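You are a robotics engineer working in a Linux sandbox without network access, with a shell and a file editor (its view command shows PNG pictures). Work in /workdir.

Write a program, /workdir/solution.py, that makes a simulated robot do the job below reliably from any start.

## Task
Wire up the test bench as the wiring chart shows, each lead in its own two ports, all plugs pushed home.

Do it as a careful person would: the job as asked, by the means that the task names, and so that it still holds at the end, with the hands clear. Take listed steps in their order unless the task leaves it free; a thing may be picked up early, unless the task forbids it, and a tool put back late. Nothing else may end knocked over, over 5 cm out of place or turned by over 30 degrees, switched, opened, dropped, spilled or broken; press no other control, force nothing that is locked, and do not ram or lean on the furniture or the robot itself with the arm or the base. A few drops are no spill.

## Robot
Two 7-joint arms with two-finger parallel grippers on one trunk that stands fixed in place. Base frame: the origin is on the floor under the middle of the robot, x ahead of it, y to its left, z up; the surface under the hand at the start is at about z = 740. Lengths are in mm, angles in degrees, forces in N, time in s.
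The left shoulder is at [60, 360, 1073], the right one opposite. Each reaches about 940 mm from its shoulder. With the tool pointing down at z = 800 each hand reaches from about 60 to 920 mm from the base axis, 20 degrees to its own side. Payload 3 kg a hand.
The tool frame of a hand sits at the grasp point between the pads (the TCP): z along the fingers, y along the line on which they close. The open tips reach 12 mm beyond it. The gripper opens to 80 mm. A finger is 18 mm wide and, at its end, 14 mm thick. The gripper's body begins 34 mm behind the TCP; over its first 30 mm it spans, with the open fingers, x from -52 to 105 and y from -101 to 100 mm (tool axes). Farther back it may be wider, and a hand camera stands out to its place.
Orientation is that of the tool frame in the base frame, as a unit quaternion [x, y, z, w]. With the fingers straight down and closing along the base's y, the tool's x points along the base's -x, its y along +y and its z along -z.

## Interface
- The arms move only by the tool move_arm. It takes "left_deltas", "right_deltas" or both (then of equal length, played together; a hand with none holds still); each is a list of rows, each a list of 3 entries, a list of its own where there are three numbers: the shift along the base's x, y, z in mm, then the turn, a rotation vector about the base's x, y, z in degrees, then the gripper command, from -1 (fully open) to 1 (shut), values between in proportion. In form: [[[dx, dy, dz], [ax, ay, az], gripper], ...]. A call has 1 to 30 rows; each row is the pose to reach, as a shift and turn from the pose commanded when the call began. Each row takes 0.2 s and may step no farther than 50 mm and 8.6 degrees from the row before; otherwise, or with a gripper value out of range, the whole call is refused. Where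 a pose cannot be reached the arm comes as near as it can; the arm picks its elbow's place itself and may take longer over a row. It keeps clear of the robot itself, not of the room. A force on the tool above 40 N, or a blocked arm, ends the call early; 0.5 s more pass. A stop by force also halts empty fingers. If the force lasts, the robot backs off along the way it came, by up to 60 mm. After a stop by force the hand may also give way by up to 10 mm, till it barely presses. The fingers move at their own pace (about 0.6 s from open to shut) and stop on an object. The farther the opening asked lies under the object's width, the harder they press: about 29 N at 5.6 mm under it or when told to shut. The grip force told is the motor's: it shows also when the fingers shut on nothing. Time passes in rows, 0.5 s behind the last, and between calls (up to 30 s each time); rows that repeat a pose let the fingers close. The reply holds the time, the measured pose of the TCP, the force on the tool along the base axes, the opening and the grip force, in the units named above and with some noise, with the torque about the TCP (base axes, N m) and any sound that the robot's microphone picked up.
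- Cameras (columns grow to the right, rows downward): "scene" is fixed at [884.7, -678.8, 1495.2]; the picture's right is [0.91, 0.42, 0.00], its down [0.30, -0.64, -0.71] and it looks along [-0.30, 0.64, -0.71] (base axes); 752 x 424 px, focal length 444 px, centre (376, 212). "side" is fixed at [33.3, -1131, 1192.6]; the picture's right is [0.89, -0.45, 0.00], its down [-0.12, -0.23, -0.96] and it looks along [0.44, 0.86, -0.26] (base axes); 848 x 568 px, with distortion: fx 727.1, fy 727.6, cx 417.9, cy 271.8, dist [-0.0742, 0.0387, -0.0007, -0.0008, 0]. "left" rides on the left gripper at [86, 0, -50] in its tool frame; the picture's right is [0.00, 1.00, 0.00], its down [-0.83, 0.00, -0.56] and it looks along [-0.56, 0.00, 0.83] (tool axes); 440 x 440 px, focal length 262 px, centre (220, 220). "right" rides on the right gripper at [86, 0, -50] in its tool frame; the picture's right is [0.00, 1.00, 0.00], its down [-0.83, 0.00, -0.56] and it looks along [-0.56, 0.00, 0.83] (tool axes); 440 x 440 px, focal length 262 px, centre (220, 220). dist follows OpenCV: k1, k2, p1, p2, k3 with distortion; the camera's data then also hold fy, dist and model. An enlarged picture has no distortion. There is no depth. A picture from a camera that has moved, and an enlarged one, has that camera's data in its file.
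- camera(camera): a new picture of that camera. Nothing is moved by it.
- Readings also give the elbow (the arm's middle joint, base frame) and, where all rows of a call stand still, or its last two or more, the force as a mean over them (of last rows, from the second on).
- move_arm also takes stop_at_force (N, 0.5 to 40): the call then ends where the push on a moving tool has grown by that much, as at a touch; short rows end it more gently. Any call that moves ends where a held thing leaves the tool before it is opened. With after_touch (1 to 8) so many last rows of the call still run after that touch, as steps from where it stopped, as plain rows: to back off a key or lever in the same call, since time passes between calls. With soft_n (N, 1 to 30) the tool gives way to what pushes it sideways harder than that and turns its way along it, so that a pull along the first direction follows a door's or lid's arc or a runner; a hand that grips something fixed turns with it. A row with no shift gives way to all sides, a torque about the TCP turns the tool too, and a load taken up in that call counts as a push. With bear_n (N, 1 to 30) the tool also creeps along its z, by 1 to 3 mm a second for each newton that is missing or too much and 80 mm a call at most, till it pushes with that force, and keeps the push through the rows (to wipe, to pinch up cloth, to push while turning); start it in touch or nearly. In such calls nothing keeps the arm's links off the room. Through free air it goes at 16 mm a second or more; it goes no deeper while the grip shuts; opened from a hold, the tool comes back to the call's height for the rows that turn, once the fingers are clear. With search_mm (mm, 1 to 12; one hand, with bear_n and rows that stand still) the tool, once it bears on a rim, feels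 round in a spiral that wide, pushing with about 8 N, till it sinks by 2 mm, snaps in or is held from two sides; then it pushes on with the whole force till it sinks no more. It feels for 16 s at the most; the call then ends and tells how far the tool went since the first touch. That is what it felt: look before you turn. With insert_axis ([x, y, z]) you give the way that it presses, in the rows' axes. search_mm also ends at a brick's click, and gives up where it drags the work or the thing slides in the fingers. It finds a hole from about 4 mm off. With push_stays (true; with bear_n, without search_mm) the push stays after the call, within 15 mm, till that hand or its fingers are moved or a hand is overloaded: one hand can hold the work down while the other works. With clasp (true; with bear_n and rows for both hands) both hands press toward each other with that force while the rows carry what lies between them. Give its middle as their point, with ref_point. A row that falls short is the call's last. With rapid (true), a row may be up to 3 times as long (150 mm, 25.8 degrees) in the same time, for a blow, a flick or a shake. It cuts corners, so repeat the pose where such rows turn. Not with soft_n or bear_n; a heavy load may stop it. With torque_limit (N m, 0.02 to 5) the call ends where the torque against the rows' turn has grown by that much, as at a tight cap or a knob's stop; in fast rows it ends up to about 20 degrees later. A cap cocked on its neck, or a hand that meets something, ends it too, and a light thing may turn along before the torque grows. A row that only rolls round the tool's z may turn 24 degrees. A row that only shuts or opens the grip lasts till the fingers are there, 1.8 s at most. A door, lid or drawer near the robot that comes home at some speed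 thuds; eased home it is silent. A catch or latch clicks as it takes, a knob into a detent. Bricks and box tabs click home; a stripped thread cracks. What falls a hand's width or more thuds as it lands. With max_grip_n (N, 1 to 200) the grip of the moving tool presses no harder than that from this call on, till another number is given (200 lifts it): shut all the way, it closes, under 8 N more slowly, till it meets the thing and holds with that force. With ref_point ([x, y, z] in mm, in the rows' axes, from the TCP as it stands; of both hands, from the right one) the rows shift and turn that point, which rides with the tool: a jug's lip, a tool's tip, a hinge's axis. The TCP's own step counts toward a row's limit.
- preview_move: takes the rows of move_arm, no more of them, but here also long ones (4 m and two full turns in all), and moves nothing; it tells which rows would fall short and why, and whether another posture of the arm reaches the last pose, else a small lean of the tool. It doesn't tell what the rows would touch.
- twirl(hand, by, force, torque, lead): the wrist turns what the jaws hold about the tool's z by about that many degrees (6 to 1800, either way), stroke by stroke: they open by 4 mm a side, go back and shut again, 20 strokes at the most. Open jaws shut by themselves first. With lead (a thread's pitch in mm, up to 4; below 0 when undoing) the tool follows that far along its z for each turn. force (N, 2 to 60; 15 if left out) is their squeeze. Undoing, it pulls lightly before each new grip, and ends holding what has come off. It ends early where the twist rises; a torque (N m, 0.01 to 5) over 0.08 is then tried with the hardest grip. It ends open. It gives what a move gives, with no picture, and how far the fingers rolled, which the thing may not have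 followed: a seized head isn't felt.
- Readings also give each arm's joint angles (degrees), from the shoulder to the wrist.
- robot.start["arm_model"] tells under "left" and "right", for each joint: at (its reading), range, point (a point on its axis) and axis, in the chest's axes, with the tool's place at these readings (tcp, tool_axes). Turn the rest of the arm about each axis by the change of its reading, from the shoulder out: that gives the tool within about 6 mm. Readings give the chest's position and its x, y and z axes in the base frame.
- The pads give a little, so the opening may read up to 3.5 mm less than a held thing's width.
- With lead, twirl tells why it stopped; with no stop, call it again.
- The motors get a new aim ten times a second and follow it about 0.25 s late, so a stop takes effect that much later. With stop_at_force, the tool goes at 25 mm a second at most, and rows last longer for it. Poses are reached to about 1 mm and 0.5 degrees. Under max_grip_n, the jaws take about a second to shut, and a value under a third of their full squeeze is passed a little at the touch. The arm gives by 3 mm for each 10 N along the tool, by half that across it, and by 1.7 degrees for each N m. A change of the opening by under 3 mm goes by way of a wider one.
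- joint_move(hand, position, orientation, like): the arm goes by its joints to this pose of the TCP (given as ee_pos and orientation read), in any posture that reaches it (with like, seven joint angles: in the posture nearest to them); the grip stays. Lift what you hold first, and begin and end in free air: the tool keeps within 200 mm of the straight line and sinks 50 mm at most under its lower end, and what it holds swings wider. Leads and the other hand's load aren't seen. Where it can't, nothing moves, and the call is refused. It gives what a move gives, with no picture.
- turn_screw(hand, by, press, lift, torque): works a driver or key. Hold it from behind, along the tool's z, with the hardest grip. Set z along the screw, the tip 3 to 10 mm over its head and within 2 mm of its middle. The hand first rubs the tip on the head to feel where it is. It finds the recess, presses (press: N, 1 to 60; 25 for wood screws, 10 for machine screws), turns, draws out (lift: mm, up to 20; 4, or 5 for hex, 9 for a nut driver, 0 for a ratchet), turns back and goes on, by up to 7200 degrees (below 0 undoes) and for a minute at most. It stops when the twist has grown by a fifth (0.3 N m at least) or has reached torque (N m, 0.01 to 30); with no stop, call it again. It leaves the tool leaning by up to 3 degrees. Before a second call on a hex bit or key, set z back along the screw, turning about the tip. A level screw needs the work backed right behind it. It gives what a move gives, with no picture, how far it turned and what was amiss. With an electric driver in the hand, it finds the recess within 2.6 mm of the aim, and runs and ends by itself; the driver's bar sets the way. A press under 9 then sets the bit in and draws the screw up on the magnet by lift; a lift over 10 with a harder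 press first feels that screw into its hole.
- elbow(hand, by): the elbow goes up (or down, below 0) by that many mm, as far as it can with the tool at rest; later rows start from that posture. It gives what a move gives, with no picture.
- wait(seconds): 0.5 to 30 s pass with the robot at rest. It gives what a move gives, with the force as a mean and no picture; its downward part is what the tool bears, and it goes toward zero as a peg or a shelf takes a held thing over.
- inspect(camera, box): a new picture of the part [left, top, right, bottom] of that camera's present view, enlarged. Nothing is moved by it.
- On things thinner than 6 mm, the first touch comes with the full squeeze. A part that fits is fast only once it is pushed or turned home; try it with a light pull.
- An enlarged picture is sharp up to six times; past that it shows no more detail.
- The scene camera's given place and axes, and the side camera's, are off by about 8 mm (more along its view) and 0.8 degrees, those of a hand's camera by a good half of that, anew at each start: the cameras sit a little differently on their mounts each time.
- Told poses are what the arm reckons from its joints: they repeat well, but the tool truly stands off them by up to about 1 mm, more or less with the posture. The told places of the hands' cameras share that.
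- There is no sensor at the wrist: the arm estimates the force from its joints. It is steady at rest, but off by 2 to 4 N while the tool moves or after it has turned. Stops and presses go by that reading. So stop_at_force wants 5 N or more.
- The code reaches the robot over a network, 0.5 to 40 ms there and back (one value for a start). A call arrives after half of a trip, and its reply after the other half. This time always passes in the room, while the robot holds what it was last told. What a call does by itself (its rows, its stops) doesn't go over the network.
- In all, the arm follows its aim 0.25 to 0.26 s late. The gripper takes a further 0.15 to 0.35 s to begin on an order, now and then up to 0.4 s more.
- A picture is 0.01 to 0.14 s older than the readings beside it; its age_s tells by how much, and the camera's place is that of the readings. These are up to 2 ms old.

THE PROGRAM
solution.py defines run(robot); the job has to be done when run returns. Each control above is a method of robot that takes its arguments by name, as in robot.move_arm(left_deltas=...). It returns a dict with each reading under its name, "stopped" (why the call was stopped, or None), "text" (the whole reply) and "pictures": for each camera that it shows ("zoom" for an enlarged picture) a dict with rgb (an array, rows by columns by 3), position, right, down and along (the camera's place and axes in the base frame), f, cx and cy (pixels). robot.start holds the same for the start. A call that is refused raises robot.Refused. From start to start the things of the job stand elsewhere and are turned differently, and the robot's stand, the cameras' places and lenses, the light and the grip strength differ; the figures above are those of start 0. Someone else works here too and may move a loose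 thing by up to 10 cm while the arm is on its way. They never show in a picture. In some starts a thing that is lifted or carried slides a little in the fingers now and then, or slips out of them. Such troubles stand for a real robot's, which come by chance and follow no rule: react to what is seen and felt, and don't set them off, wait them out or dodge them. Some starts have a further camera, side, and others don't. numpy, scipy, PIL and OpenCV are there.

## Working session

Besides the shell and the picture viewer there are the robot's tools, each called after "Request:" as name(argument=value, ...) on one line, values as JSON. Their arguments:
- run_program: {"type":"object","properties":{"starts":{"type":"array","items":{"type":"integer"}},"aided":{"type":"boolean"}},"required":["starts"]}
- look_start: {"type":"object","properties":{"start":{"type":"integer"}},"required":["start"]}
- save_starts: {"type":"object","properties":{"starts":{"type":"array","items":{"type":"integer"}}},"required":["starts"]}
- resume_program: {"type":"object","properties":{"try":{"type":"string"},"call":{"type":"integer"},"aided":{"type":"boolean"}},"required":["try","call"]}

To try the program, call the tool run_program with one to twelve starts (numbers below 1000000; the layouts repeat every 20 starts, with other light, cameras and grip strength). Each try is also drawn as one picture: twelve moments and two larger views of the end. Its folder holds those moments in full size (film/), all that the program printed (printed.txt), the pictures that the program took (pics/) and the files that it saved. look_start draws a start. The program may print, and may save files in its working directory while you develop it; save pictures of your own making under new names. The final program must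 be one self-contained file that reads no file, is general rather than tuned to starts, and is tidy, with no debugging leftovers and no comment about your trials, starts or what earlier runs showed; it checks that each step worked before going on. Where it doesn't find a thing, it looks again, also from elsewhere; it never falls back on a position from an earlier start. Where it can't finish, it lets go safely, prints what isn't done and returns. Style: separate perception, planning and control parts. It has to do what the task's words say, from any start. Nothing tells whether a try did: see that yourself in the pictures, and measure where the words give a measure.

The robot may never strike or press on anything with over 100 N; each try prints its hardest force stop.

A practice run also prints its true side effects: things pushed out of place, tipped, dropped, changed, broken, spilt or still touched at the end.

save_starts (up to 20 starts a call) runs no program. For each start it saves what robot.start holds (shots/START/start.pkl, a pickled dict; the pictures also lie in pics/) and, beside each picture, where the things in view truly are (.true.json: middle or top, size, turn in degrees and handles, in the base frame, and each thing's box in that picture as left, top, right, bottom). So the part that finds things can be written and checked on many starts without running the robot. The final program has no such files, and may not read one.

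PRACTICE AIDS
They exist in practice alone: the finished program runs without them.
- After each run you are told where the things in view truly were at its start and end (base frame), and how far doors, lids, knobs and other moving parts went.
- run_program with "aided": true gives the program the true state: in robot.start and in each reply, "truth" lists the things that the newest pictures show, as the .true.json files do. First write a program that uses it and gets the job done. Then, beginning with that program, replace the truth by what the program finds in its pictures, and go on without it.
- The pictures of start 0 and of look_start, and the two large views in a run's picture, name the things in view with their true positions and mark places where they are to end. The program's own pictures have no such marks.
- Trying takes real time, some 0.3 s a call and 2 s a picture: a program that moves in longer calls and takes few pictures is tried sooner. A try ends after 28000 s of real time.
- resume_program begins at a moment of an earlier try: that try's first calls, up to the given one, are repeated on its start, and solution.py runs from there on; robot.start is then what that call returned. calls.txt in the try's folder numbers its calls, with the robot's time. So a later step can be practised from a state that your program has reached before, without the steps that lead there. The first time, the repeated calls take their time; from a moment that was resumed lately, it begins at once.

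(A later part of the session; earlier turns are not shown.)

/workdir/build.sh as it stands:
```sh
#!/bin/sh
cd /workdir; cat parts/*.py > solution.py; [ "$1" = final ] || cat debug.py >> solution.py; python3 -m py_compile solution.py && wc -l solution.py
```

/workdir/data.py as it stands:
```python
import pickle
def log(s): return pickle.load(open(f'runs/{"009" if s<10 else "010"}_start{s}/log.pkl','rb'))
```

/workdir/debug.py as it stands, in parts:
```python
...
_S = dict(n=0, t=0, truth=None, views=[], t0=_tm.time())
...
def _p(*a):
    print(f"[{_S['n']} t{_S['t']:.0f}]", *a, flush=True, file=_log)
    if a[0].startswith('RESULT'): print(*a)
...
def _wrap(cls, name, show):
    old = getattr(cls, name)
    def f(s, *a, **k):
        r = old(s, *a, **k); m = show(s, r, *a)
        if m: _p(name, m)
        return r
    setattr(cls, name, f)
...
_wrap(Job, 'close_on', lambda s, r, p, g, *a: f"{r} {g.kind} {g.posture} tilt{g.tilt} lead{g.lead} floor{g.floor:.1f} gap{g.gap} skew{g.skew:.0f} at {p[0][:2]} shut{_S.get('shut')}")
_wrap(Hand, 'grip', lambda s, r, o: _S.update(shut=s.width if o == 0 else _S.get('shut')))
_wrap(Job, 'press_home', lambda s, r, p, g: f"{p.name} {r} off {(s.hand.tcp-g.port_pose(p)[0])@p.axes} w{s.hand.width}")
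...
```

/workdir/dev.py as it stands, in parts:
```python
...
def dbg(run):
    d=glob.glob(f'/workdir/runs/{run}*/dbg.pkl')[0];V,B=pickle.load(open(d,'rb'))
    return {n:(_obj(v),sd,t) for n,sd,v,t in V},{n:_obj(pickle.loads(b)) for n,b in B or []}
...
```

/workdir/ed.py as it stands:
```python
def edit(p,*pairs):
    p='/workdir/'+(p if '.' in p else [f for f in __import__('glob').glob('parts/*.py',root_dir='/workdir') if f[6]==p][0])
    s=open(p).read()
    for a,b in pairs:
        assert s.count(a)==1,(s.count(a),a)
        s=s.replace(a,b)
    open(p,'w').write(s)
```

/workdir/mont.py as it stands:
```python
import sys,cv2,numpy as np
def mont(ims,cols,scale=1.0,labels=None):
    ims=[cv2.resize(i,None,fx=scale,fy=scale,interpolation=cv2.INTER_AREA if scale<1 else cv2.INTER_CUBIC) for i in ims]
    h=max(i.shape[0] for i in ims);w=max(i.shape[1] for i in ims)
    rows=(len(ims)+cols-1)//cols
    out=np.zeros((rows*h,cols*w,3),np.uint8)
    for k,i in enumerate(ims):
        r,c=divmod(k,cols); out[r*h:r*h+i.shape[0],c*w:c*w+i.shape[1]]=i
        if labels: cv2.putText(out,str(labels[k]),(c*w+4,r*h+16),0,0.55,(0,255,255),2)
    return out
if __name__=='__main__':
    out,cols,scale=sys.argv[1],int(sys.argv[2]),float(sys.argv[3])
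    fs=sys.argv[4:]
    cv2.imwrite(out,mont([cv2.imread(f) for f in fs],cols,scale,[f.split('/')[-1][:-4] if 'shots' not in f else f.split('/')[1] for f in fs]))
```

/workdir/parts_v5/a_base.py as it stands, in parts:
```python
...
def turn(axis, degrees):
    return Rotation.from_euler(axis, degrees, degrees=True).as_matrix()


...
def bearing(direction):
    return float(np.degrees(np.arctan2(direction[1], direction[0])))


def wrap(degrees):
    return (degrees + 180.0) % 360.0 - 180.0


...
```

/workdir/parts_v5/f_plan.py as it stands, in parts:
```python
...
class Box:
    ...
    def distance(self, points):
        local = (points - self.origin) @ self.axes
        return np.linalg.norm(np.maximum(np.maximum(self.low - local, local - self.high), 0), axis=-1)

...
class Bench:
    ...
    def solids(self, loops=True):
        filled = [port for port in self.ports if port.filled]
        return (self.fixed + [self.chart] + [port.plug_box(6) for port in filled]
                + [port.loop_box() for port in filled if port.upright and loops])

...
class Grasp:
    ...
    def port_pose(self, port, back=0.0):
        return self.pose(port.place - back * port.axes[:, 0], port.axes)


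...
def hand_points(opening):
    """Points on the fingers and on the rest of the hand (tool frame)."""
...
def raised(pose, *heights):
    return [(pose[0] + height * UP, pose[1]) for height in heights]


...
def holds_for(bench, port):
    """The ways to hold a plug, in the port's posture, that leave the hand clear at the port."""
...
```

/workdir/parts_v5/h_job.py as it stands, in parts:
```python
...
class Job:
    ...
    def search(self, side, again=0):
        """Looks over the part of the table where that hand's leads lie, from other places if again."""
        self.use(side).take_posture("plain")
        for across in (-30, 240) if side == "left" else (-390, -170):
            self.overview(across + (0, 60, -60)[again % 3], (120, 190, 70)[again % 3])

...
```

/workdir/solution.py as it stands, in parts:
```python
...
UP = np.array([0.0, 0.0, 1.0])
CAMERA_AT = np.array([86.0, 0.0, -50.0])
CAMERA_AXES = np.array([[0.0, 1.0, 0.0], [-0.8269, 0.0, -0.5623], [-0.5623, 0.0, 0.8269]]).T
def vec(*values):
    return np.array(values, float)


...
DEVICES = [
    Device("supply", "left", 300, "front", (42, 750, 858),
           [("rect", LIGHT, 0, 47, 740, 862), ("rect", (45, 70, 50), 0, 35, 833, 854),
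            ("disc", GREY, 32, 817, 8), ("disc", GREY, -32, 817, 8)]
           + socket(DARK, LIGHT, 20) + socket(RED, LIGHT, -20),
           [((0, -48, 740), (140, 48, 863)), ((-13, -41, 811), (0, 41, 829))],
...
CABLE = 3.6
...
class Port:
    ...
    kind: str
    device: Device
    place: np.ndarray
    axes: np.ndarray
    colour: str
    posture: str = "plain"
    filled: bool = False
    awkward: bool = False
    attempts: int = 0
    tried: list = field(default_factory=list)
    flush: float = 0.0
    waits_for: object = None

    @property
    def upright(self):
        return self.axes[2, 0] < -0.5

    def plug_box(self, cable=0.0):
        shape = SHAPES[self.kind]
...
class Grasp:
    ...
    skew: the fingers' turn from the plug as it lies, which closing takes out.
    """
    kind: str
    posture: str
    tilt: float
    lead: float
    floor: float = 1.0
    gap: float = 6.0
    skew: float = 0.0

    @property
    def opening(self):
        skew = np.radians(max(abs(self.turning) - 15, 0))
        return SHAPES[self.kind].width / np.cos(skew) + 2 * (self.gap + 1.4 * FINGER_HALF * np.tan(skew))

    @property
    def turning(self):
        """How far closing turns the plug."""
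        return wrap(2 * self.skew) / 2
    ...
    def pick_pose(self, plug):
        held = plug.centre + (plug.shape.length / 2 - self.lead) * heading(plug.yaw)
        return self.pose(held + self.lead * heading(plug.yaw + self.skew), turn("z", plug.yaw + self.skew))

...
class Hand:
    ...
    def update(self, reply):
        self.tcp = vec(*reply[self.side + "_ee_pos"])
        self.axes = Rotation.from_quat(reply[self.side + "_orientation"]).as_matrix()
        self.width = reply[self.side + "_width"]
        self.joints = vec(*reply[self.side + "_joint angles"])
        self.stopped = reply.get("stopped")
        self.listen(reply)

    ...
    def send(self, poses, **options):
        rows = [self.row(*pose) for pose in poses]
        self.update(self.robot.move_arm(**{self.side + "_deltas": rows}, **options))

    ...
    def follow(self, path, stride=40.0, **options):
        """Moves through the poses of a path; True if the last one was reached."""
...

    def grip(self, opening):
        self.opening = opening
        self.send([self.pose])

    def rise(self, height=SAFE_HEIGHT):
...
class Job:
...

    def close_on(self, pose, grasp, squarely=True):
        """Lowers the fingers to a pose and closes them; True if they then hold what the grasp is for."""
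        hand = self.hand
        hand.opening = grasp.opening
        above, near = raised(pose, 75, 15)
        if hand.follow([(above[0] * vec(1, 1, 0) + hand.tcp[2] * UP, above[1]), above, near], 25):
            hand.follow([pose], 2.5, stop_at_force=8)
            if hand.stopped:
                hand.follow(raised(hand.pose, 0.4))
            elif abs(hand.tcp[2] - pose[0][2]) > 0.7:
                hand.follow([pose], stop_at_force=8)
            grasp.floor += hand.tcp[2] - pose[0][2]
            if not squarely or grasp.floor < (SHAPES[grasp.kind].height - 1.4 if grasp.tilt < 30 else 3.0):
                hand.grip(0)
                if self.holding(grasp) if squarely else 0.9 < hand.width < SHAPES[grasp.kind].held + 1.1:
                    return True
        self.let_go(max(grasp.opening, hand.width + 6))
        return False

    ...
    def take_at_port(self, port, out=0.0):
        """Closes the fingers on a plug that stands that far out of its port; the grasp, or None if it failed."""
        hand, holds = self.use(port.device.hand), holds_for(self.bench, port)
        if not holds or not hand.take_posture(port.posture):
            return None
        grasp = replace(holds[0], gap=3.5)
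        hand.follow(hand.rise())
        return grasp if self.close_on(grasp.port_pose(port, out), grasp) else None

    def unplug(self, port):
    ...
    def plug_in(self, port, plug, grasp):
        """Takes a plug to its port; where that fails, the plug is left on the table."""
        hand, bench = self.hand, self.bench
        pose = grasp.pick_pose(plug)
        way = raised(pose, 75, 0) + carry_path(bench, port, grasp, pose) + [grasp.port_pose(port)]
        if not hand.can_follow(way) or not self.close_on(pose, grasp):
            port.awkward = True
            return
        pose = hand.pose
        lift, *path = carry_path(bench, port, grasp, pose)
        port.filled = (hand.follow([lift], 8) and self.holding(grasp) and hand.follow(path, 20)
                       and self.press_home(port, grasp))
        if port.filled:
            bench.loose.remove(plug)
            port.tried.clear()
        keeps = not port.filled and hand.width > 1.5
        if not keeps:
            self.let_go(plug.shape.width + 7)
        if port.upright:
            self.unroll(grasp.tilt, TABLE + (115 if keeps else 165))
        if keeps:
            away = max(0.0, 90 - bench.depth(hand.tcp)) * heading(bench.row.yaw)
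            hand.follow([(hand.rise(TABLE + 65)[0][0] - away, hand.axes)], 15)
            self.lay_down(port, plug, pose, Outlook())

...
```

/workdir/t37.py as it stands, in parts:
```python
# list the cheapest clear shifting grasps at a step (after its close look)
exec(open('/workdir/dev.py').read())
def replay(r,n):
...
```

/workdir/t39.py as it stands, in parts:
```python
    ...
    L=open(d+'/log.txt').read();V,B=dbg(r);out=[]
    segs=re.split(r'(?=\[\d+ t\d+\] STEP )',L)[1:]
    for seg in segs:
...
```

View /workdir/v/b.png

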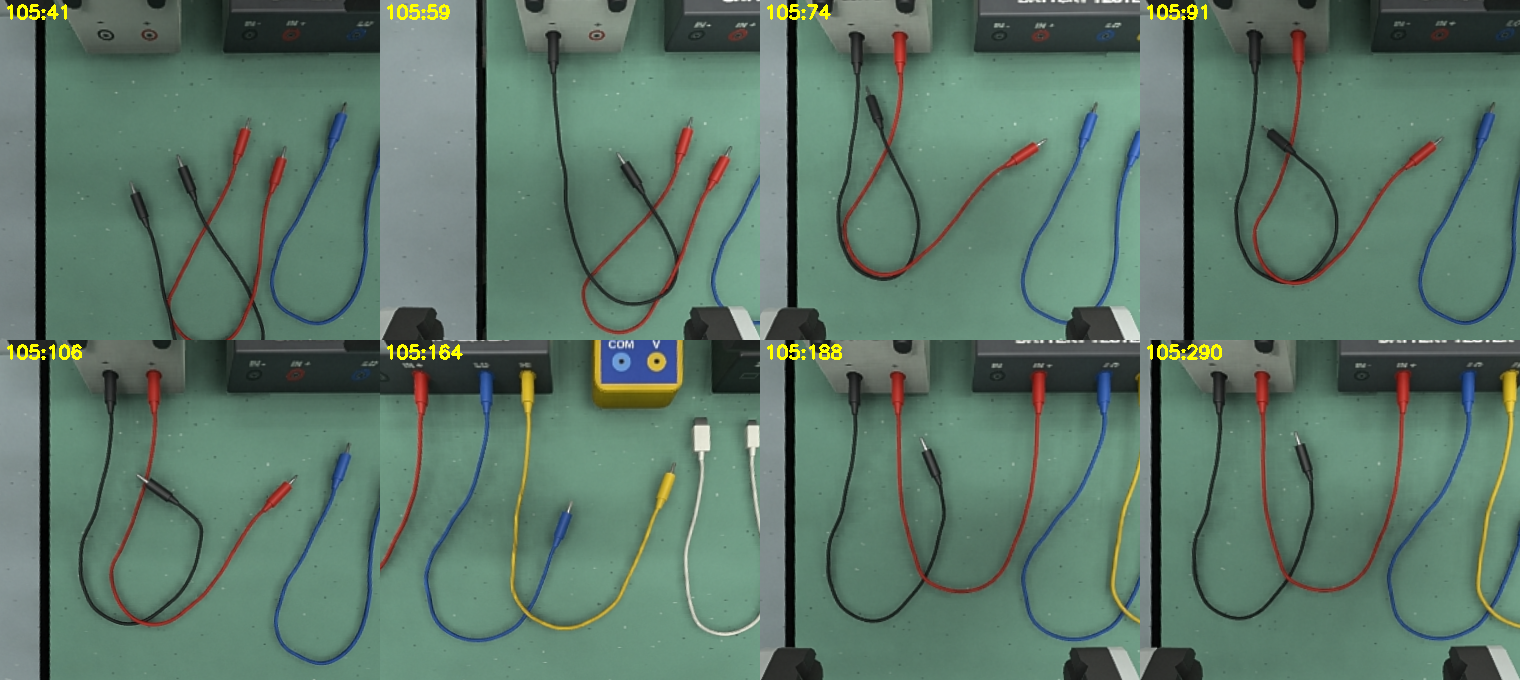

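View /workdir/v/a.png

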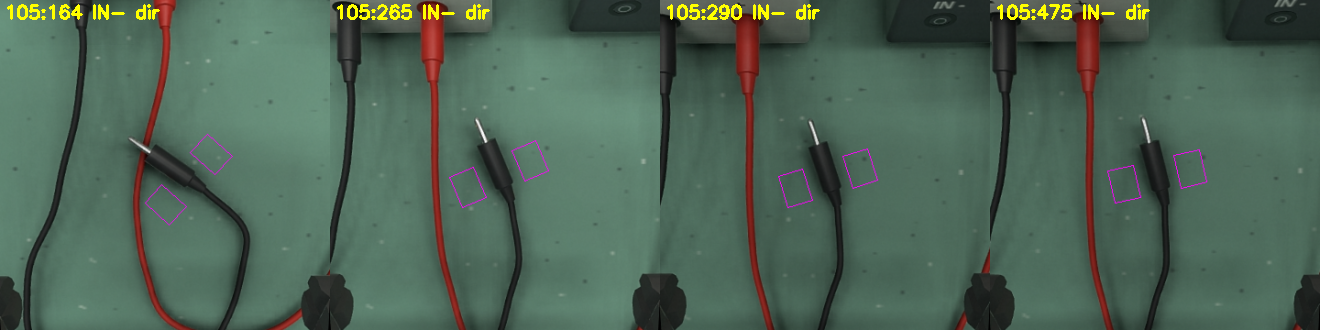

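```bash
cd /workdir && cat > t41.py <<'EOF'
exec(open('/workdir/dev.py').read())
V,B=dbg('017_start116');b=B[74];port=b.ports[1];print(port.name,holds_for(b,port))
for g in holds_for(b,port):
  g=replace(g,gap=3.5);p=g.port_pose(port);print(p[0])
  for h in (0,10,20,30,45,60,75):
    tcp,ax=raised(p,h)[0]
    print(g.tilt,h,[[round(float(s.distance(P@ax.T+tcp).min()),1) for s in b.solids()] for P in hand_points(g.opening)])
EOF
python3 t41.py; grep -n "^\[8[0-9] " runs/017_start116/log.txt | cut -c1-400; ls runs/017_start116/film; cat runs/017_start116/printed.txt | head
```

```text
supply + [Grasp(kind='banana', posture='leaning', tilt=40, lead=18.5, floor=1.0, gap=6.0, skew=0.0), Grasp(kind='banana', posture='leaning', tilt=45, lead=19.0, floor=1.0, gap=6.0, skew=0.0)]
[700.45 229.96 780.78]
40 0 [[3.6, 12.5, 40.2, 83.7, 245.5, 272.4, 366.1, 519.7, 164.0, 7.8, 3.5], [15.9, 11.3, 32.3, 59.5, 191.6, 219.1, 311.4, 465.1, 181.9, 23.3, 23.3]]
40 10 [[3.6, 7.0, 43.0, 84.5, 246.8, 273.6, 366.8, 520.5, 166.3, 11.2, 3.5], [24.3, 11.3, 39.9, 62.1, 193.4, 220.8, 312.4, 465.9, 186.3, 31.6, 31.6]]
40 20 [[3.6, 1.9, 46.8, 85.3, 248.5, 275.1, 367.8, 521.3, 169.1, 15.0, 10.6], [24.3, 16.0, 47.5, 66.2, 195.5, 222.9, 313.5, 466.9, 191.0, 40.7, 40.7]]
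40 30 [[3.6, 0.0, 48.3, 85.3, 250.5, 276.9, 368.9, 522.3, 172.4, 22.9, 20.3], [24.3, 23.8, 55.1, 71.5, 197.8, 225.5, 314.8, 468.0, 196.0, 50.1, 50.1]]
40 45 [[3.6, 0.0, 51.6, 86.3, 254.2, 280.4, 370.8, 524.0, 178.4, 36.7, 35.2], [24.4, 35.1, 66.6, 81.1, 202.2, 230.1, 317.1, 469.9, 203.5, 64.6, 64.6]]
40 60 [[3.6, 0.4, 57.3, 89.8, 258.7, 284.6, 373.1, 526.1, 185.0, 51.2, 50.1], [29.8, 46.6, 78.1, 92.2, 207.6, 235.3, 319.8, 472.1, 211.0, 79.2, 79.3]]
40 75 [[3.6, 12.3, 65.8, 95.5, 264.1, 289.2, 375.9, 528.6, 191.7, 66.0, 65.1], [40.4, 58.0, 89.6, 103.7, 213.8, 241.0, 322.9, 474.8, 218.4, 94.0, 93.3]]
[699.95 229.96 780.63]
45 0 [[3.9, 14.8, 41.7, 86.0, 245.4, 273.2, 366.4, 519.8, 164.5, 6.9, 3.5], [18.3, 15.2, 34.8, 63.2, 191.6, 220.2, 311.7, 465.2, 185.1, 21.8, 21.8]]
45 10 [[3.9, 8.9, 44.0, 85.9, 246.7, 274.3, 367.0, 520.5, 166.8, 11.2, 3.5], [28.2, 15.2, 41.7, 65.6, 193.2, 221.8, 312.6, 466.0, 189.4, 29.3, 29.3]]
45 20 [[3.9, 3.2, 47.5, 85.4, 248.2, 275.7, 367.9, 521.3, 169.6, 15.0, 10.6], [28.2, 18.5, 48.7, 69.4, 195.1, 223.9, 313.7, 466.9, 194.1, 38.0, 38.0]]
45 30 [[3.9, 0.0, 48.4, 85.4, 250.1, 277.5, 368.9, 522.2, 173.0, 22.9, 20.3], [28.2, 25.5, 55.7, 74.3, 197.2, 226.4, 314.9, 467.9, 199.0, 47.3, 47.3]]
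45 45 [[3.9, 0.0, 51.5, 86.6, 253.6, 280.9, 370.7, 523.8, 179.1, 36.7, 35.2], [28.2, 35.9, 66.4, 83.4, 201.4, 230.9, 317.0, 469.7, 206.5, 61.5, 61.5]]
45 60 [[3.9, 0.7, 57.1, 90.2, 258.0, 284.9, 372.8, 525.8, 185.7, 51.2, 50.1], [32.7, 46.5, 77.0, 93.9, 206.5, 235.7, 319.5, 471.8, 214.0, 76.1, 75.8]]
45 75 [[3.9, 12.0, 65.6, 96.1, 263.2, 289.2, 375.5, 528.3, 192.5, 66.0, 65.1], [42.3, 57.1, 87.8, 104.5, 212.6, 241.0, 322.4, 474.3, 221.4, 90.1, 88.2]]
24:[84 t154]   ~ move_arm stopped in row 17 (left hand): the force on the tool passed its limit at 40 N (the readings are from after the stop); the commanded pose is now the me
25:[87 t157] close_on False banana leaning tilt40 lead18.5 floor1.0 gap3.5 skew0 at [700.4 230. ] shut9.8
26:[89 t159] STEP tester IN- leaning black/a [664.7 200.2] -51 s0.60 try 1  j [ 126.   28. -109.  156.  -57.  -12.  -96.] loose 12 / 12 real232 cpu32
00_0s.png
01_43s.png
02_82s.png
03_119s.png
04_173s.png
05_247s.png
06_345s.png
07_473s.png
08_657s.png
09_773s.png
10_904s.png
11_1025s.png
RESULT filled 14 attempts 36 real1487
```

```bash
cd /workdir && cat > mkres.py <<'EOF'
# dev build that goes on from a logged step: python3 mkres.py RUN n steps [python to run on job]
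exec(open('/workdir/dev.py').read())
import base64,zlib,os
r,n,steps=sys.argv[1],int(sys.argv[2]),int(sys.argv[3]);extra=sys.argv[4] if len(sys.argv)>4 else 'pass'
V,B=dbg(r);raw=dict(pickle.load(open(f'runs/{r}/dbg.pkl','rb'))[1])[n]
M={}
for k,(v,sd,t) in V.items():
    if k>20: M[sd]=np.r_[v.tool.T@(v.eye-v.tcp)-CAMERA_AT,Rotation.from_matrix((v.tool@CAMERA_AXES).T@v.axes).as_rotvec(degrees=True)].tolist()
side=V[max(k for k in V if k<=n)][1]
os.system('./build.sh')
open('solution.py','a').write(f'''
import base64 as _b64, zlib as _z
def _obj(o):
    if isinstance(o,(list,tuple)): return type(o)(_obj(x) for x in o)
    if isinstance(o,dict):
        if '_cls' in o:
            c=globals()[o['_cls']];r=c.__new__(c);r.__dict__.update({{k:_obj(v) for k,v in o.items() if k!='_cls'}});return r
        return {{k:_obj(v) for k,v in o.items()}}
    return o
def _restore(job):
    b=job.bench=_obj(_pk.loads(_z.decompress(_b64.b64decode({base64.b64encode(zlib.compress(raw))!r}))))
    for p in b.ports:
        p.device=next(d for d in DEVICES if d.name==p.device.name)
        p.waits_for=p.waits_for and next(q for q in b.ports if q.name==p.waits_for.name)
    for sd,m in {M!r}.items():
        h=job.hands[sd];h.mount=np.array(m);h.posture='leaning' if h.axes[0,0]>0 and h.axes[2,0]>0.3 else 'plain'
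    job.hand=job.hands[{side!r}]
    {extra}
Job.survey=_restore;Job.MAX_STEPS={steps};Job.finish=lambda s:_p('RESULT filled',sum(p.filled for p in s.bench.ports))
_srch=Job.search
Job.search=lambda s,side,again=0:again and _srch(s,side,again)
''')
EOF
cat > /tmp/e.py <<'EOF'
exec(open('/workdir/ed.py').read())
edit('h',
('''    def close_on(self, pose, grasp, squarely=True):
        """Lowers the fingers to a pose and closes them; True if they then hold what the grasp is for."""
        hand = self.hand
        hand.opening = grasp.opening
        above, near = raised(pose, 75, 15)
        if hand.follow([(above[0] * vec(1, 1, 0) + hand.tcp[2] * UP, above[1]), above, near], 25):
            hand.follow([pose], 2.5, stop_at_force=8)
''','''    def close_on(self, pose, grasp, squarely=True, near=None):
        """Lowers the fingers to a pose and closes them; True if they then hold what the grasp is for."""
        hand = self.hand
        hand.opening = grasp.opening
        near = near or raised(pose, 15)[0]
        if hand.follow(raised(near, hand.tcp[2] - near[0][2], 60, 0), 25):
            if grasp.flatten and hand.follow(raised(pose, 3.5), 2.5, stop_at_force=8):
                hand.grip(0, 3)
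            hand.follow([pose], 2.5, stop_at_force=8 + 4 * grasp.flatten)
'''),
('''        return grasp if self.close_on(grasp.port_pose(port, out), grasp) else None
''','''        tcp, axes = grasp.port_pose(port, out)
        return grasp if self.close_on((tcp, axes), grasp, near=(tcp - 24 * axes[:, 2], axes)) else None
'''),
('''        pose = grasp.pick_pose(plug)
        way =''','''        pose = grasp.pick_pose(plug)
        grasp.flatten = port.misses > 0 and grasp.floor < CABLE
        way ='''),
('''        if port.filled:
            bench.loose.remove(plug)
''','''        port.misses += not port.filled
        if port.filled:
            bench.loose.remove(plug)
'''))
edit('g',
('''    def grip(self, opening):
        self.opening = opening
        self.send([self.pose])
''','''    def grip(self, opening, force=200):
        self.opening = opening
        self.send([self.pose], max_grip_n=force)
'''))
edit('f',
('''    skew: float = 0.0
''','''    skew: float = 0.0
    flatten: bool = False
'''),
('''    attempts: int = 0
''','''    attempts: int = 0
    misses: int = 0
'''))
EOF
python3 /tmp/e.py && cat >> debug.py <<'EOF'
_wrap(Hand, 'send', lambda s, r, *a: _S.get('verbose') and f"{s.tcp} w{s.width} {s.stopped}")
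EOF
python3 mkres.py 017_start105 453 1 "b.ports[2].misses=1;_S['verbose']=1"
```

```text
1857 solution.py
```

Request:
resume_program(try="017_start105", call=453)

```text
start 105: the program ran to its end; ended at 957 s after 6 calls; force stops 0; side effects: tb black lead b is still touched; picture: runs/018_start105/film.png
truly, at the start (base frame, mm): black lead middle [469.0, 226.0, 744.0]; black plug middle [566.0, 294.0, 745.0], turned -70.0 degrees; black plug middle [592.0, 247.0, 746.0], turned -69.0 degrees; red lead middle [502.0, 211.0, 744.0]; red plug middle [629.0, 191.0, 745.0], turned -108.0 degrees; red plug middle [600.0, 155.0, 745.0], turned -107.0 degrees; blue lead middle [522.0, 107.0, 743.0]; blue plug middle [643.0, 95.0, 745.0], turned -109.0 degrees; blue plug middle [626.0, 46.0, 745.0], turned -111.0 degrees; yellow lead middle [500.0, -95.0, 744.0]; yellow plug middle [604.0, -29.0, 745.0], turned -69.0 degrees; yellow plug middle [619.0, -81.0, 745.0], turned -68.0 degrees; white lead middle [556.0, -145.0, 742.0]; white plug middle [671.0, -118.0, 744.0], turned -89.0 degrees; white plug middle [672.0, -170.0, 743.0], turned -89.0 degrees; green lead middle [525.0, -334.0, 742.0]
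truly, at the end (base frame, mm): black lead middle [569.0, 308.0, 749.0]; black plug middle [708.0, 320.0, 770.0], turned -90.0 degrees; black plug middle [653.0, 245.0, 748.0], turned -81.0 degrees; red lead middle [591.0, 219.0, 754.0]; red plug middle [708.0, 280.0, 770.0], turned -90.0 degrees; red plug middle [707.0, 150.0, 770.0], turned -90.0 degrees; blue lead middle [656.0, -23.0, 771.0]; blue plug middle [707.0, 90.0, 770.0], turned -90.0 degrees; blue plug middle [729.0, -34.0, 783.0], turned 90.0 degrees; yellow lead middle [665.0, -64.0, 772.0]; yellow plug middle [707.0, 52.0, 770.0], turned -90.0 degrees; yellow plug middle [729.0, -66.0, 783.0], turned 93.0 degrees; white lead middle [595.0, -239.0, 756.0]; white plug middle [705.0, -152.0, 770.0], turned -90.0 degrees; white plug middle [707.0, -319.0, 769.0], turned -90.0 degrees; green lead middle [598.0, -287.0, 753.0]
Traceback (most recent call last):
  File "solution.py", line 1853, in run
    try: _run(_Spy(robot))
         ~~~~^^^^^^^^^^^^^
  File "solution.py", line 1776, in run
    job.wire()
    ~~~~~~~~^^
  File "solution.py", line 1755, in wire
    self.work_on(*move)
    ~~~~~~~~~~~~^^^^^^^
  File "solution.py", line 1837, in _do2
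    _S.setdefault('benches', []).append((_S['n'], _pk.dumps(_plain(s.bench)))); return _do(s, plug, port, coming)
                                                                                       ~~~^^^^^^^^^^^^^^^^^^^^^^^
  File "solution.py", line 1702, in work_on
    self.plug_in(port, plug, grasp)
    ~~~~~~~~~~~~^^^^^^^^^^^^^^^^^^^
  File "solution.py", line 1663, in plug_in
    if not hand.can_follow(way) or not self.close_on(pose, grasp):
                                       ~~~~~~~~~~~~~^^^^^^^^^^^^^
  File "solution.py", line 1811, in f
    r = old(s, *a, **k); m = show(s, r, *a)
  File "solution.py", line 1557, in close_on
    hand.grip(0, 3)
    ~~~~~~~~~^^^^^^
  File "solution.py", line 1811, in f
    r = old(s, *a, **k); m = show(s, r, *a)
                             ~~~~^^^^^^^^^^
TypeError: <lambda>() takes 3 positional arguments but 4 were given
```

```bash
cd /workdir && sed -i "s/lambda s, r, o: _S.update/lambda s, r, o, *a: _S.update/" debug.py && python3 mkres.py 017_start105 453 1 "b.ports[2].misses=1;_S['verbose']=1"
```

```text
1857 solution.py
```

Request:
resume_program(try="017_start105", call=453)

```text
start 105: the program ran to its end; ended at 991 s after 18 calls; force stops 0; side effects: none; picture: runs/019_start105/film.png
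truly, at the start (base frame, mm): black lead middle [469.0, 226.0, 744.0]; black plug middle [566.0, 294.0, 745.0], turned -70.0 degrees; black plug middle [592.0, 247.0, 746.0], turned -69.0 degrees; red lead middle [502.0, 211.0, 744.0]; red plug middle [629.0, 191.0, 745.0], turned -108.0 degrees; red plug middle [600.0, 155.0, 745.0], turned -107.0 degrees; blue lead middle [522.0, 107.0, 743.0]; blue plug middle [643.0, 95.0, 745.0], turned -109.0 degrees; blue plug middle [626.0, 46.0, 745.0], turned -111.0 degrees; yellow lead middle [500.0, -95.0, 744.0]; yellow plug middle [604.0, -29.0, 745.0], turned -69.0 degrees; yellow plug middle [619.0, -81.0, 745.0], turned -68.0 degrees; white lead middle [556.0, -145.0, 742.0]; white plug middle [671.0, -118.0, 744.0], turned -89.0 degrees; white plug middle [672.0, -170.0, 743.0], turned -89.0 degrees; green lead middle [525.0, -334.0, 742.0]
truly, at the end (base frame, mm): black lead middle [594.0, 271.0, 758.0]; black plug middle [708.0, 320.0, 770.0], turned -90.0 degrees; black plug middle [708.0, 188.0, 770.0], turned -90.0 degrees; red lead middle [591.0, 215.0, 755.0]; red plug middle [708.0, 280.0, 770.0], turned -90.0 degrees; red plug middle [707.0, 150.0, 770.0], turned -90.0 degrees; blue lead middle [656.0, -23.0, 771.0]; blue plug middle [707.0, 90.0, 770.0], turned -90.0 degrees; blue plug middle [729.0, -34.0, 783.0], turned 90.0 degrees; yellow lead middle [665.0, -64.0, 772.0]; yellow plug middle [707.0, 52.0, 770.0], turned -90.0 degrees; yellow plug middle [729.0, -66.0, 783.0], turned 93.0 degrees; white lead middle [595.0, -239.0, 756.0]; white plug middle [705.0, -152.0, 770.0], turned -90.0 degrees; white plug middle [707.0, -319.0, 769.0], turned -90.0 degrees; green lead middle [598.0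, -287.0, 753.0]
RESULT filled 14
```

```bash
cd /workdir && cut -c1-200 runs/$(ls runs | tail -1)/log.txt
```

```text
[0 t0] STEP tester IN- leaning black/a [649.  244.9] 19 s0.73 try 8  j [ 47.   6.  -6. 133. -75.  27. -73.] loose 1 / 1 real0 cpu1
[1 t950] send [600.6 245.3 855.6] w79.7 None
[2 t950] close_look black/a [649.  246.4] 11 s0.85 
[4 t968] send [644.5 244.8 771.6] w22.8 None
[5 t970] send [642.7 245.8 759.7] w22.8 None
[6 t972] send [642.8 245.5 759.4] w10.6 None
[7 t973] send [643.8 245.4 757.7] w10.8 None
[8 t974] send [643.6 245.  754.9] w10.8 None
[9 t975] send [643.5 245.  754.9] w10.1 None
[9 t975] close_on True banana leaning tilt40 lead18.5 floor-0.4 gap6 skew-0 at [643.6 245.3] shut10.1
[10 t976] send [638.4 245.3 774.9] w10.1 None
[11 t979] send [665.7 187.2 779.9] w10.1 None
[12 t980] send [678.9 187.8 778.7] w10.1 None
[13 t985]   ~ move_arm the left went: [6.2, 0.1, 0.2] | heard: snap | (left hand): sank; 
[13 t985] send [697.4 187.4 779.5] w10.1 stopped in row 3 (left hand): it sank and bears again, or is held from two sides; the commanded pose is now the measured one
[13 t985] press_home tester IN- True off [-1.2 -0.   0.1] w10.1
[14 t986] send [697.4 187.5 779.4] w18.0 None
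[15 t987] send [684.4 187.4 796.2] w18.0 None
[16 t989] send [684.2 187.8 849.9] w18.0 None
[17 t991] send [499.  216.5 974.6] w79.9 None
[18 t991] RESULT filled 14
```

```bash
cd /workdir && cat > t42.py <<'EOF'
# cable shifts: where did the plug go, against two models?
exec(open('/workdir/dev.py').read())
import re,os
rows=[]
for d in sorted(glob.glob('runs/01[4-7]_*')):
    r=os.path.basename(d)
    if not os.path.exists(d+'/dbg.pkl'): continue
    L=open(d+'/log.txt').read()
    if 'True cable' not in L: continue
    B={n:_obj(pickle.loads(b)) for n,b in pickle.load(open(d+'/dbg.pkl','rb'))[1]}
    for seg in re.split(r'(?=\[\d+ t\d+\] STEP )',L)[1:]:
        n=int(seg[1:seg.index(' ')]);m=re.search(r'close_on True cable .*? at \[(.*?)\]',seg);l=re.search(r'lay_down \[(.*?)\]',seg)
        c=re.search(r'close_look (\w+)/\w \[(.*?)\] (-?\d+) s([\d.]+)',seg);nx=[k for k in B if k>n]
        if not(m and l and c and nx) or float(c[4])==0: continue
        P,G,H=vec(*c[2].split()),vec(*m[1].split()),vec(*l[1].split())[:2];Ln=np.linalg.norm(P-G);yaw=int(c[3])
        ps=[p for p in B[min(nx)].loose if p.colour==c[1] and not any(np.linalg.norm(p.centre-q.centre)<12 and np.linalg.norm(q.centre[:2]-P)>30 for q in B[n].loose)]
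        if not ps: continue
        face=wrap(2*bearing(P-G))/2;sw=np.clip(-yaw,-90-face,90-face)
        rigid=H+turn('z',sw)[:2,:2]@(P-G);T=P.copy()
        for g in np.r_[np.linspace(G,G-(25,0),8),np.linspace(G-(25,0),H,20)]: T=g+Ln*(T-g)/np.linalg.norm(T-g)
        Q=min(ps,key=lambda p:np.linalg.norm(p.centre[:2]-T))
        rows.append((Ln,f"{r[2:]}:{n} L{Ln:.0f} yaw{yaw}->{Q.yaw:.0f} sw{sw:.0f} hand{(H-G).round()} moved{(Q.centre[:2]-P).round()} rigid{(rigid-P).round()} tract{(T-P).round()} err {np.linalg.norm(Q.centre[:2]-rigid):.0f} {np.linalg.norm(Q.centre[:2]-T):.0f}"+' POP'*('pop' in seg)))
for _,t in sorted(rows): print(re.sub(r'\s+',' ',t).replace('[ ','[').replace('.',''))
EOF
python3 t42.py
```

```text
6_start56:474 L29 yaw66->66 sw-66 hand[-4 -81] moved[2 2] rigid[-18 -110] tract[-36 -56] err 114 69 POP
5_start39:144 L30 yaw41->9 sw-41 hand[40 9] moved[49 -11] rigid[47 -11] tract[12 18] err 2 47
5_start39:252 L30 yaw-21->-11 sw21 hand[-34 -41] moved[-30 -30] rigid[-32 -30] tract[-43 -7] err 1 26
5_start38:207 L30 yaw-28->34 sw28 hand[-47 26] moved[-51 37] rigid[-53 40] tract[-52 7] err 3 30
4_start26:73 L31 yaw0->7 sw0 hand[-53 49] moved[-53 49] rigid[-53 49] tract[-64 25] err 1 26
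4_start26:226 L31 yaw0->0 sw0 hand[-73 -10] moved[-74 -10] rigid[-73 -10] tract[-73 -5] err 1 5
4_start22:225 L31 yaw-38->-4 sw38 hand[17 42] moved[25 57] rigid[24 61] tract[-17 31] err 3 49
5_start48:196 L32 yaw2->-32 sw-2 hand[-58 121] moved[-58 125] rigid[-58 120] tract[-73 111] err 5 21
6_start51:265 L33 yaw2->-11 sw-2 hand[-43 -49] moved[-41 -49] rigid[-43 -50] tract[-56 -23] err 2 30
5_start21:287 L35 yaw-26->-21 sw26 hand[-101 114] moved[-89 116] rigid[-97 130] tract[-112 102] err 16 27
4_start28:168 L35 yaw7->-17 sw-7 hand[-65 54] moved[-69 38] rigid[-65 50] tract[-74 25] err 13 14
5_start27:194 L37 yaw15->-54 sw-15 hand[-53 105] moved[-56 104] rigid[-61 100] tract[-66 97] err 6 12
6_start57:253 L38 yaw36->-15 sw-36 hand[-51 -18] moved[-37 -44] rigid[-43 -40] tract[-48 -22] err 7 24
6_start42:310 L38 yaw-28->-32 sw28 hand[-9 103] moved[0 108] rigid[-3 120] tract[-42 85] err 12 48
7_start116:554 L39 yaw79->0 sw-79 hand[4 -72] moved[37 -110] rigid[35 -110] tract[-11 -72] err 2 62
5_start27:318 L39 yaw-36->-21 sw36 hand[-46 37] moved[-31 50] rigid[-39 60] tract[-51 32] err 13 27
4_start30:210 L41 yaw-26->8 sw26 hand[-47 42] moved[-42 70] rigid[-43 60] tract[-56 30] err 10 42
5_start48:364 L43 yaw9->51 sw-9 hand[-46 48] moved[-51 48] rigid[-45 41] tract[-56 11] err 9 38 POP
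5_start37:278 L44 yaw36->-28 sw-36 hand[16 105] moved[24 57] rigid[25 80] tract[-19 35] err 23 48
4_start31:342 L45 yaw-13->-9 sw13 hand[23 -40] moved[27 -32] rigid[25 -30] tract[2 9] err 3 48
4_start25:181 L46 yaw19->13 sw-19 hand[-12 -59] moved[3 -14] rigid[-23 -70] tract[-19 2] err 61 28 POP
4_start35:211 L47 yaw-2->0 sw2 hand[27 -42] moved[28 -32] rigid[27 -40] tract[-4 5] err 8 49
5_start37:432 L48 yaw99->90 sw-9 hand[48 -129] moved[48 -132] rigid[56 -128] tract[34 -133] err 8 14
6_start51:237 L49 yaw-8->38 sw8 hand[-35 -75] moved[-38 -72] rigid[-39 -70] tract[-57 -56] err 3 25
4_start31:234 L50 yaw-8->38 sw8 hand[-46 -77] moved[-51 -74] rigid[-50 -71] tract[-65 -59] err 3 21
4_start25:237 L51 yaw-36->9 sw36 hand[-68 69] moved[-60 100] rigid[-59 100] tract[-77 59] err 1 45
5_start37:347 L52 yaw84->-84 sw-84 hand[-17 206] moved[-12 59] rigid[1 140] tract[-42 112] err 81 61 POP
5_start34:58 L55 yaw2->-2 sw-2 hand[-58 62] moved[-58 44] rigid[-58 60] tract[-72 24] err 16 25
5_start27:73 L55 yaw26->26 sw-26 hand[-62 -15] moved[-0 -0] rigid[-65 -39] tract[-63 -8] err 76 64
6_start46:448 L56 yaw-49->-17 sw49 hand[-79 -42] moved[-61 -16] rigid[-62 0] tract[-63 12] err 16 29
4_start24:267 L59 yaw45->-6 sw-45 hand[-140 -46] moved[-118 -87] rigid[-130 -90] tract[-133 -58] err 12 33 POP
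7_start106:312 L59 yaw-2->-2 sw2 hand[-44 49] moved[-42 48] rigid[-43 51] tract[-57 17] err 4 34
7_start107:139 L60 yaw30->-2 sw-30 hand[-90 21] moved[-85 -15] rigid[-86 -10] tract[-86 -10] err 4 5
5_start38:299 L61 yaw-54->-28 sw54 hand[-105 -10] moved[-85 24] rigid[-83 40] tract[-83 32] err 16 8
5_start21:320 L61 yaw-60->-28 sw60 hand[-94 -52] moved[-63 -10] rigid[-64 1] tract[-66 15] err 12 25
4_start35:260 L61 yaw17->-6 sw-17 hand[-95 39] moved[-92 10] rigid[-93 21] tract[-96 4] err 11 7
6_start68:284 L62 yaw15->-32 sw-15 hand[-119 -4] moved[-129 -20] rigid[-124 -20] tract[-118 7] err 5 29
4_start22:273 L64 yaw-62->-39 sw62 hand[-51 23] moved[-25 64] rigid[-20 80] tract[-36 35] err 17 30
6_start68:319 L64 yaw-64->-23 sw64 hand[-88 -41] moved[-58 8] rigid[-58 20] tract[-59 20] err 12 12
7_start105:91 L66 yaw53->56 sw-53 hand[-10 -16] moved[-10 -23] rigid[9 -72] tract[-15 -12] err 53 12
6_start42:260 L69 yaw13->-60 sw-13 hand[9 66] moved[-17 23] rigid[1 52] tract[-33 28] err 34 17
6_start56:555 L70 yaw28->39 sw-28 hand[-1 -8] moved[-8 -2] rigid[11 -40] tract[-6 -2] err 42 2
6_start56:169 L70 yaw161->38 sw-90 hand[-31 -100] moved[-39 -40] rigid[-101 -170] tract[-66 -39] err 144 27 POP
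5_start48:316 L70 yaw17->-69 sw-17 hand[-45 151] moved[-79 100] rigid[-45 131] tract[-89 77] err 46 25
7_start114:335 L71 yaw-56->-28 sw56 hand[-89 -40] moved[-64 7] rigid[-61 20] tract[-61 21] err 13 14
7_start116:389 L71 yaw-8->17 sw8 hand[-10 -47] moved[-14 -19] rigid[-11 -37] tract[-26 -2] err 19 20
7_start105:74 L72 yaw21->47 sw-21 hand[-17 -44] moved[-33 -8] rigid[-11 -70] tract[-36 -18] err 66 11
4_start24:354 L73 yaw6->2 sw-6 hand[-87 27] moved[-80 11] rigid[-86 20] tract[-87 -1] err 10 14
5_start45:76 L75 yaw15->62 sw-15 hand[-14 -61] moved[-39 -25] rigid[-11 -80] tract[-42 -23] err 62 4
6_start56:192 L76 yaw36->19 sw-36 hand[-1 -1] moved[8 -18] rigid[11 -47] tract[-2 -1] err 29 20
5_start34:88 L81 yaw30->6 sw-30 hand[-60 19] moved[-45 -15] rigid[-45 -20] tract[-45 -18] err 5 3
6_start56:538 L84 yaw19->28 sw-19 hand[-45 -24] moved[-49 -14] rigid[-38 -50] tract[-47 -20] err 38 6
5_start37:308 L86 yaw-49->15 sw37 hand[-114 34] moved[-2 -55] rigid[-165 51] tract[-80 -31] err 195 81
5_start34:365 L87 yaw-60->0 sw60 hand[-63 40] moved[-27 102] rigid[-30 120] tract[-53 49] err 19 58
4_start23:277 L89 yaw-26->47 sw26 hand[-57 -100] moved[-85 -15] rigid[-67 -61] tract[-85 -38] err 49 22 POP
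4_start28:378 L91 yaw-8->0 sw8 hand[-60 -31] moved[-62 -9] rigid[-56 -19] tract[-52 11] err 12 22 POP
4_start28:255 L93 yaw47->37 sw-47 hand[-11 4] moved[-25 -17] rigid[26 -60] tract[-2 -3] err 67 27
7_start114:176 L94 yaw9->68 sw-9 hand[47 -45] moved[8 7] rigid[49 -60] tract[8 11] err 78 4
7_start107:94 L97 yaw15->-70 sw-15 hand[-42 118] moved[-69 94] rigid[-59 100] tract[-79 87] err 11 12
5_start37:371 L99 yaw-84->28 sw84 hand[-49 -250] moved[8 -107] rigid[19 -137] tract[-23 -73] err 32 46
6_start46:234 L99 yaw-34->-2 sw34 hand[-76 -26] moved[-65 12] rigid[-63 30] tract[-63 19] err 18 7 POP
5_start37:292 L101 yaw-49->97 sw49 hand[-94 -156] moved[-134 22] rigid[-62 -79] tract[-84 -19] err 124 65
4_start22:211 L104 yaw47->-42 sw-47 hand[9 128] moved[8 -40] rigid[38 50] tract[24 4] err 95 47
4_start26:134 L104 yaw-34->-8 sw34 hand[-91 -17] moved[-73 31] rigid[-70 40] tract[-72 29] err 10 3
6_start52:293 L107 yaw-26->-23 sw26 hand[-1 -21] moved[2 -13] rigid[9 26] tract[7 0] err 40 14
6_start52:277 L111 yaw-19->168 sw19 hand[-30 17] moved[-37 4] rigid[-26 53] tract[-33 9] err 51 6
6_start56:406 L111 yaw-4->26 sw4 hand[-28 -51] moved[-33 -12] rigid[-27 -44] tract[-34 1] err 33 12
7_start116:508 L111 yaw15->19 sw-15 hand[-34 -21] moved[-36 -15] rigid[-30 -50] tract[-38 -10] err 36 5
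6_start56:73 L111 yaw-51->-17 sw51 hand[-26 -105] moved[-34 -24] rigid[-18 -9] tract[-23 3] err 22 29 POP
7_start116:89 L112 yaw-53->-10 sw53 hand[-25 -104] moved[-37 -23] rigid[-18 -5] tract[-22 3] err 26 30 POP
5_start36:73 L117 yaw-49->-10 sw49 hand[-24 -110] moved[-33 -20] rigid[-16 -14] tract[-23 2] err 18 24 POP
4_start23:319 L118 yaw88->51 sw-88 hand[-87 63] moved[24 44] rigid[17 -64] tract[2 5] err 108 44
4_start24:221 L120 yaw78->43 sw-78 hand[-71 42] moved[-13 3] rigid[-118 -102] tract[-64 -11] err 148 52
6_start56:423 L122 yaw28->41 sw-28 hand[31 -11] moved[18 -9] rigid[25 -70] tract[27 8] err 61 19
7_start116:459 L124 yaw36->23 sw-36 hand[10 22] moved[14 1] rigid[11 -54] tract[15 1] err 55 1
7_start116:490 L125 yaw21->24 sw-21 hand[-1 -4] moved[-5 -6] rigid[-0 -50] tract[-2 0] err 44 7
5_start37:461 L127 yaw60->-62 sw-60 hand[-4 159] moved[-46 34] rigid[-48 40] tract[-59 32] err 7 13 POP
4_start23:228 L127 yaw13->49 sw-13 hand[-54 -112] moved[-84 -67] rigid[-51 -140] tract[-91 -49] err 81 19
5_start21:222 L130 yaw-24->-43 sw24 hand[-30 17] moved[-41 2] rigid[-22 70] tract[-32 11] err 71 13
7_start116:444 L131 yaw24->34 sw-24 hand[25 5] moved[20 -4] rigid[31 -49] tract[24 8] err 47 13
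4_start23:305 L132 yaw73->90 sw-73 hand[11 -61] moved[3 -41] rigid[107 -185] tract[-15 -56] err 177 23
7_start116:156 L132 yaw-13->-26 sw13 hand[8 30] moved[6 12] rigid[7 60] tract[2 -4] err 49 16
5_start34:286 L132 yaw-30->-41 sw30 hand[-1 0] moved[-12 -11] rigid[28 62] tract[-1 0] err 83 16
7_start116:171 L132 yaw-28->-6 sw28 hand[16 -23] moved[19 5] rigid[12 41] tract[18 1] err 37 4
5_start43:283 L133 yaw-41->-47 sw41 hand[-34 8] moved[-75 -55] rigid[-50 100] tract[-35 6] err 157 73
7_start103:273 L133 yaw-43->-43 sw43 hand[-41 -46] moved[-0 0] rigid[-60 50] tract[-41 3] err 78 41
6_start56:340 L133 yaw21->-6 sw-21 hand[-12 68] moved[-11 7] rigid[-10 19] tract[-15 -4] err 13 12
```

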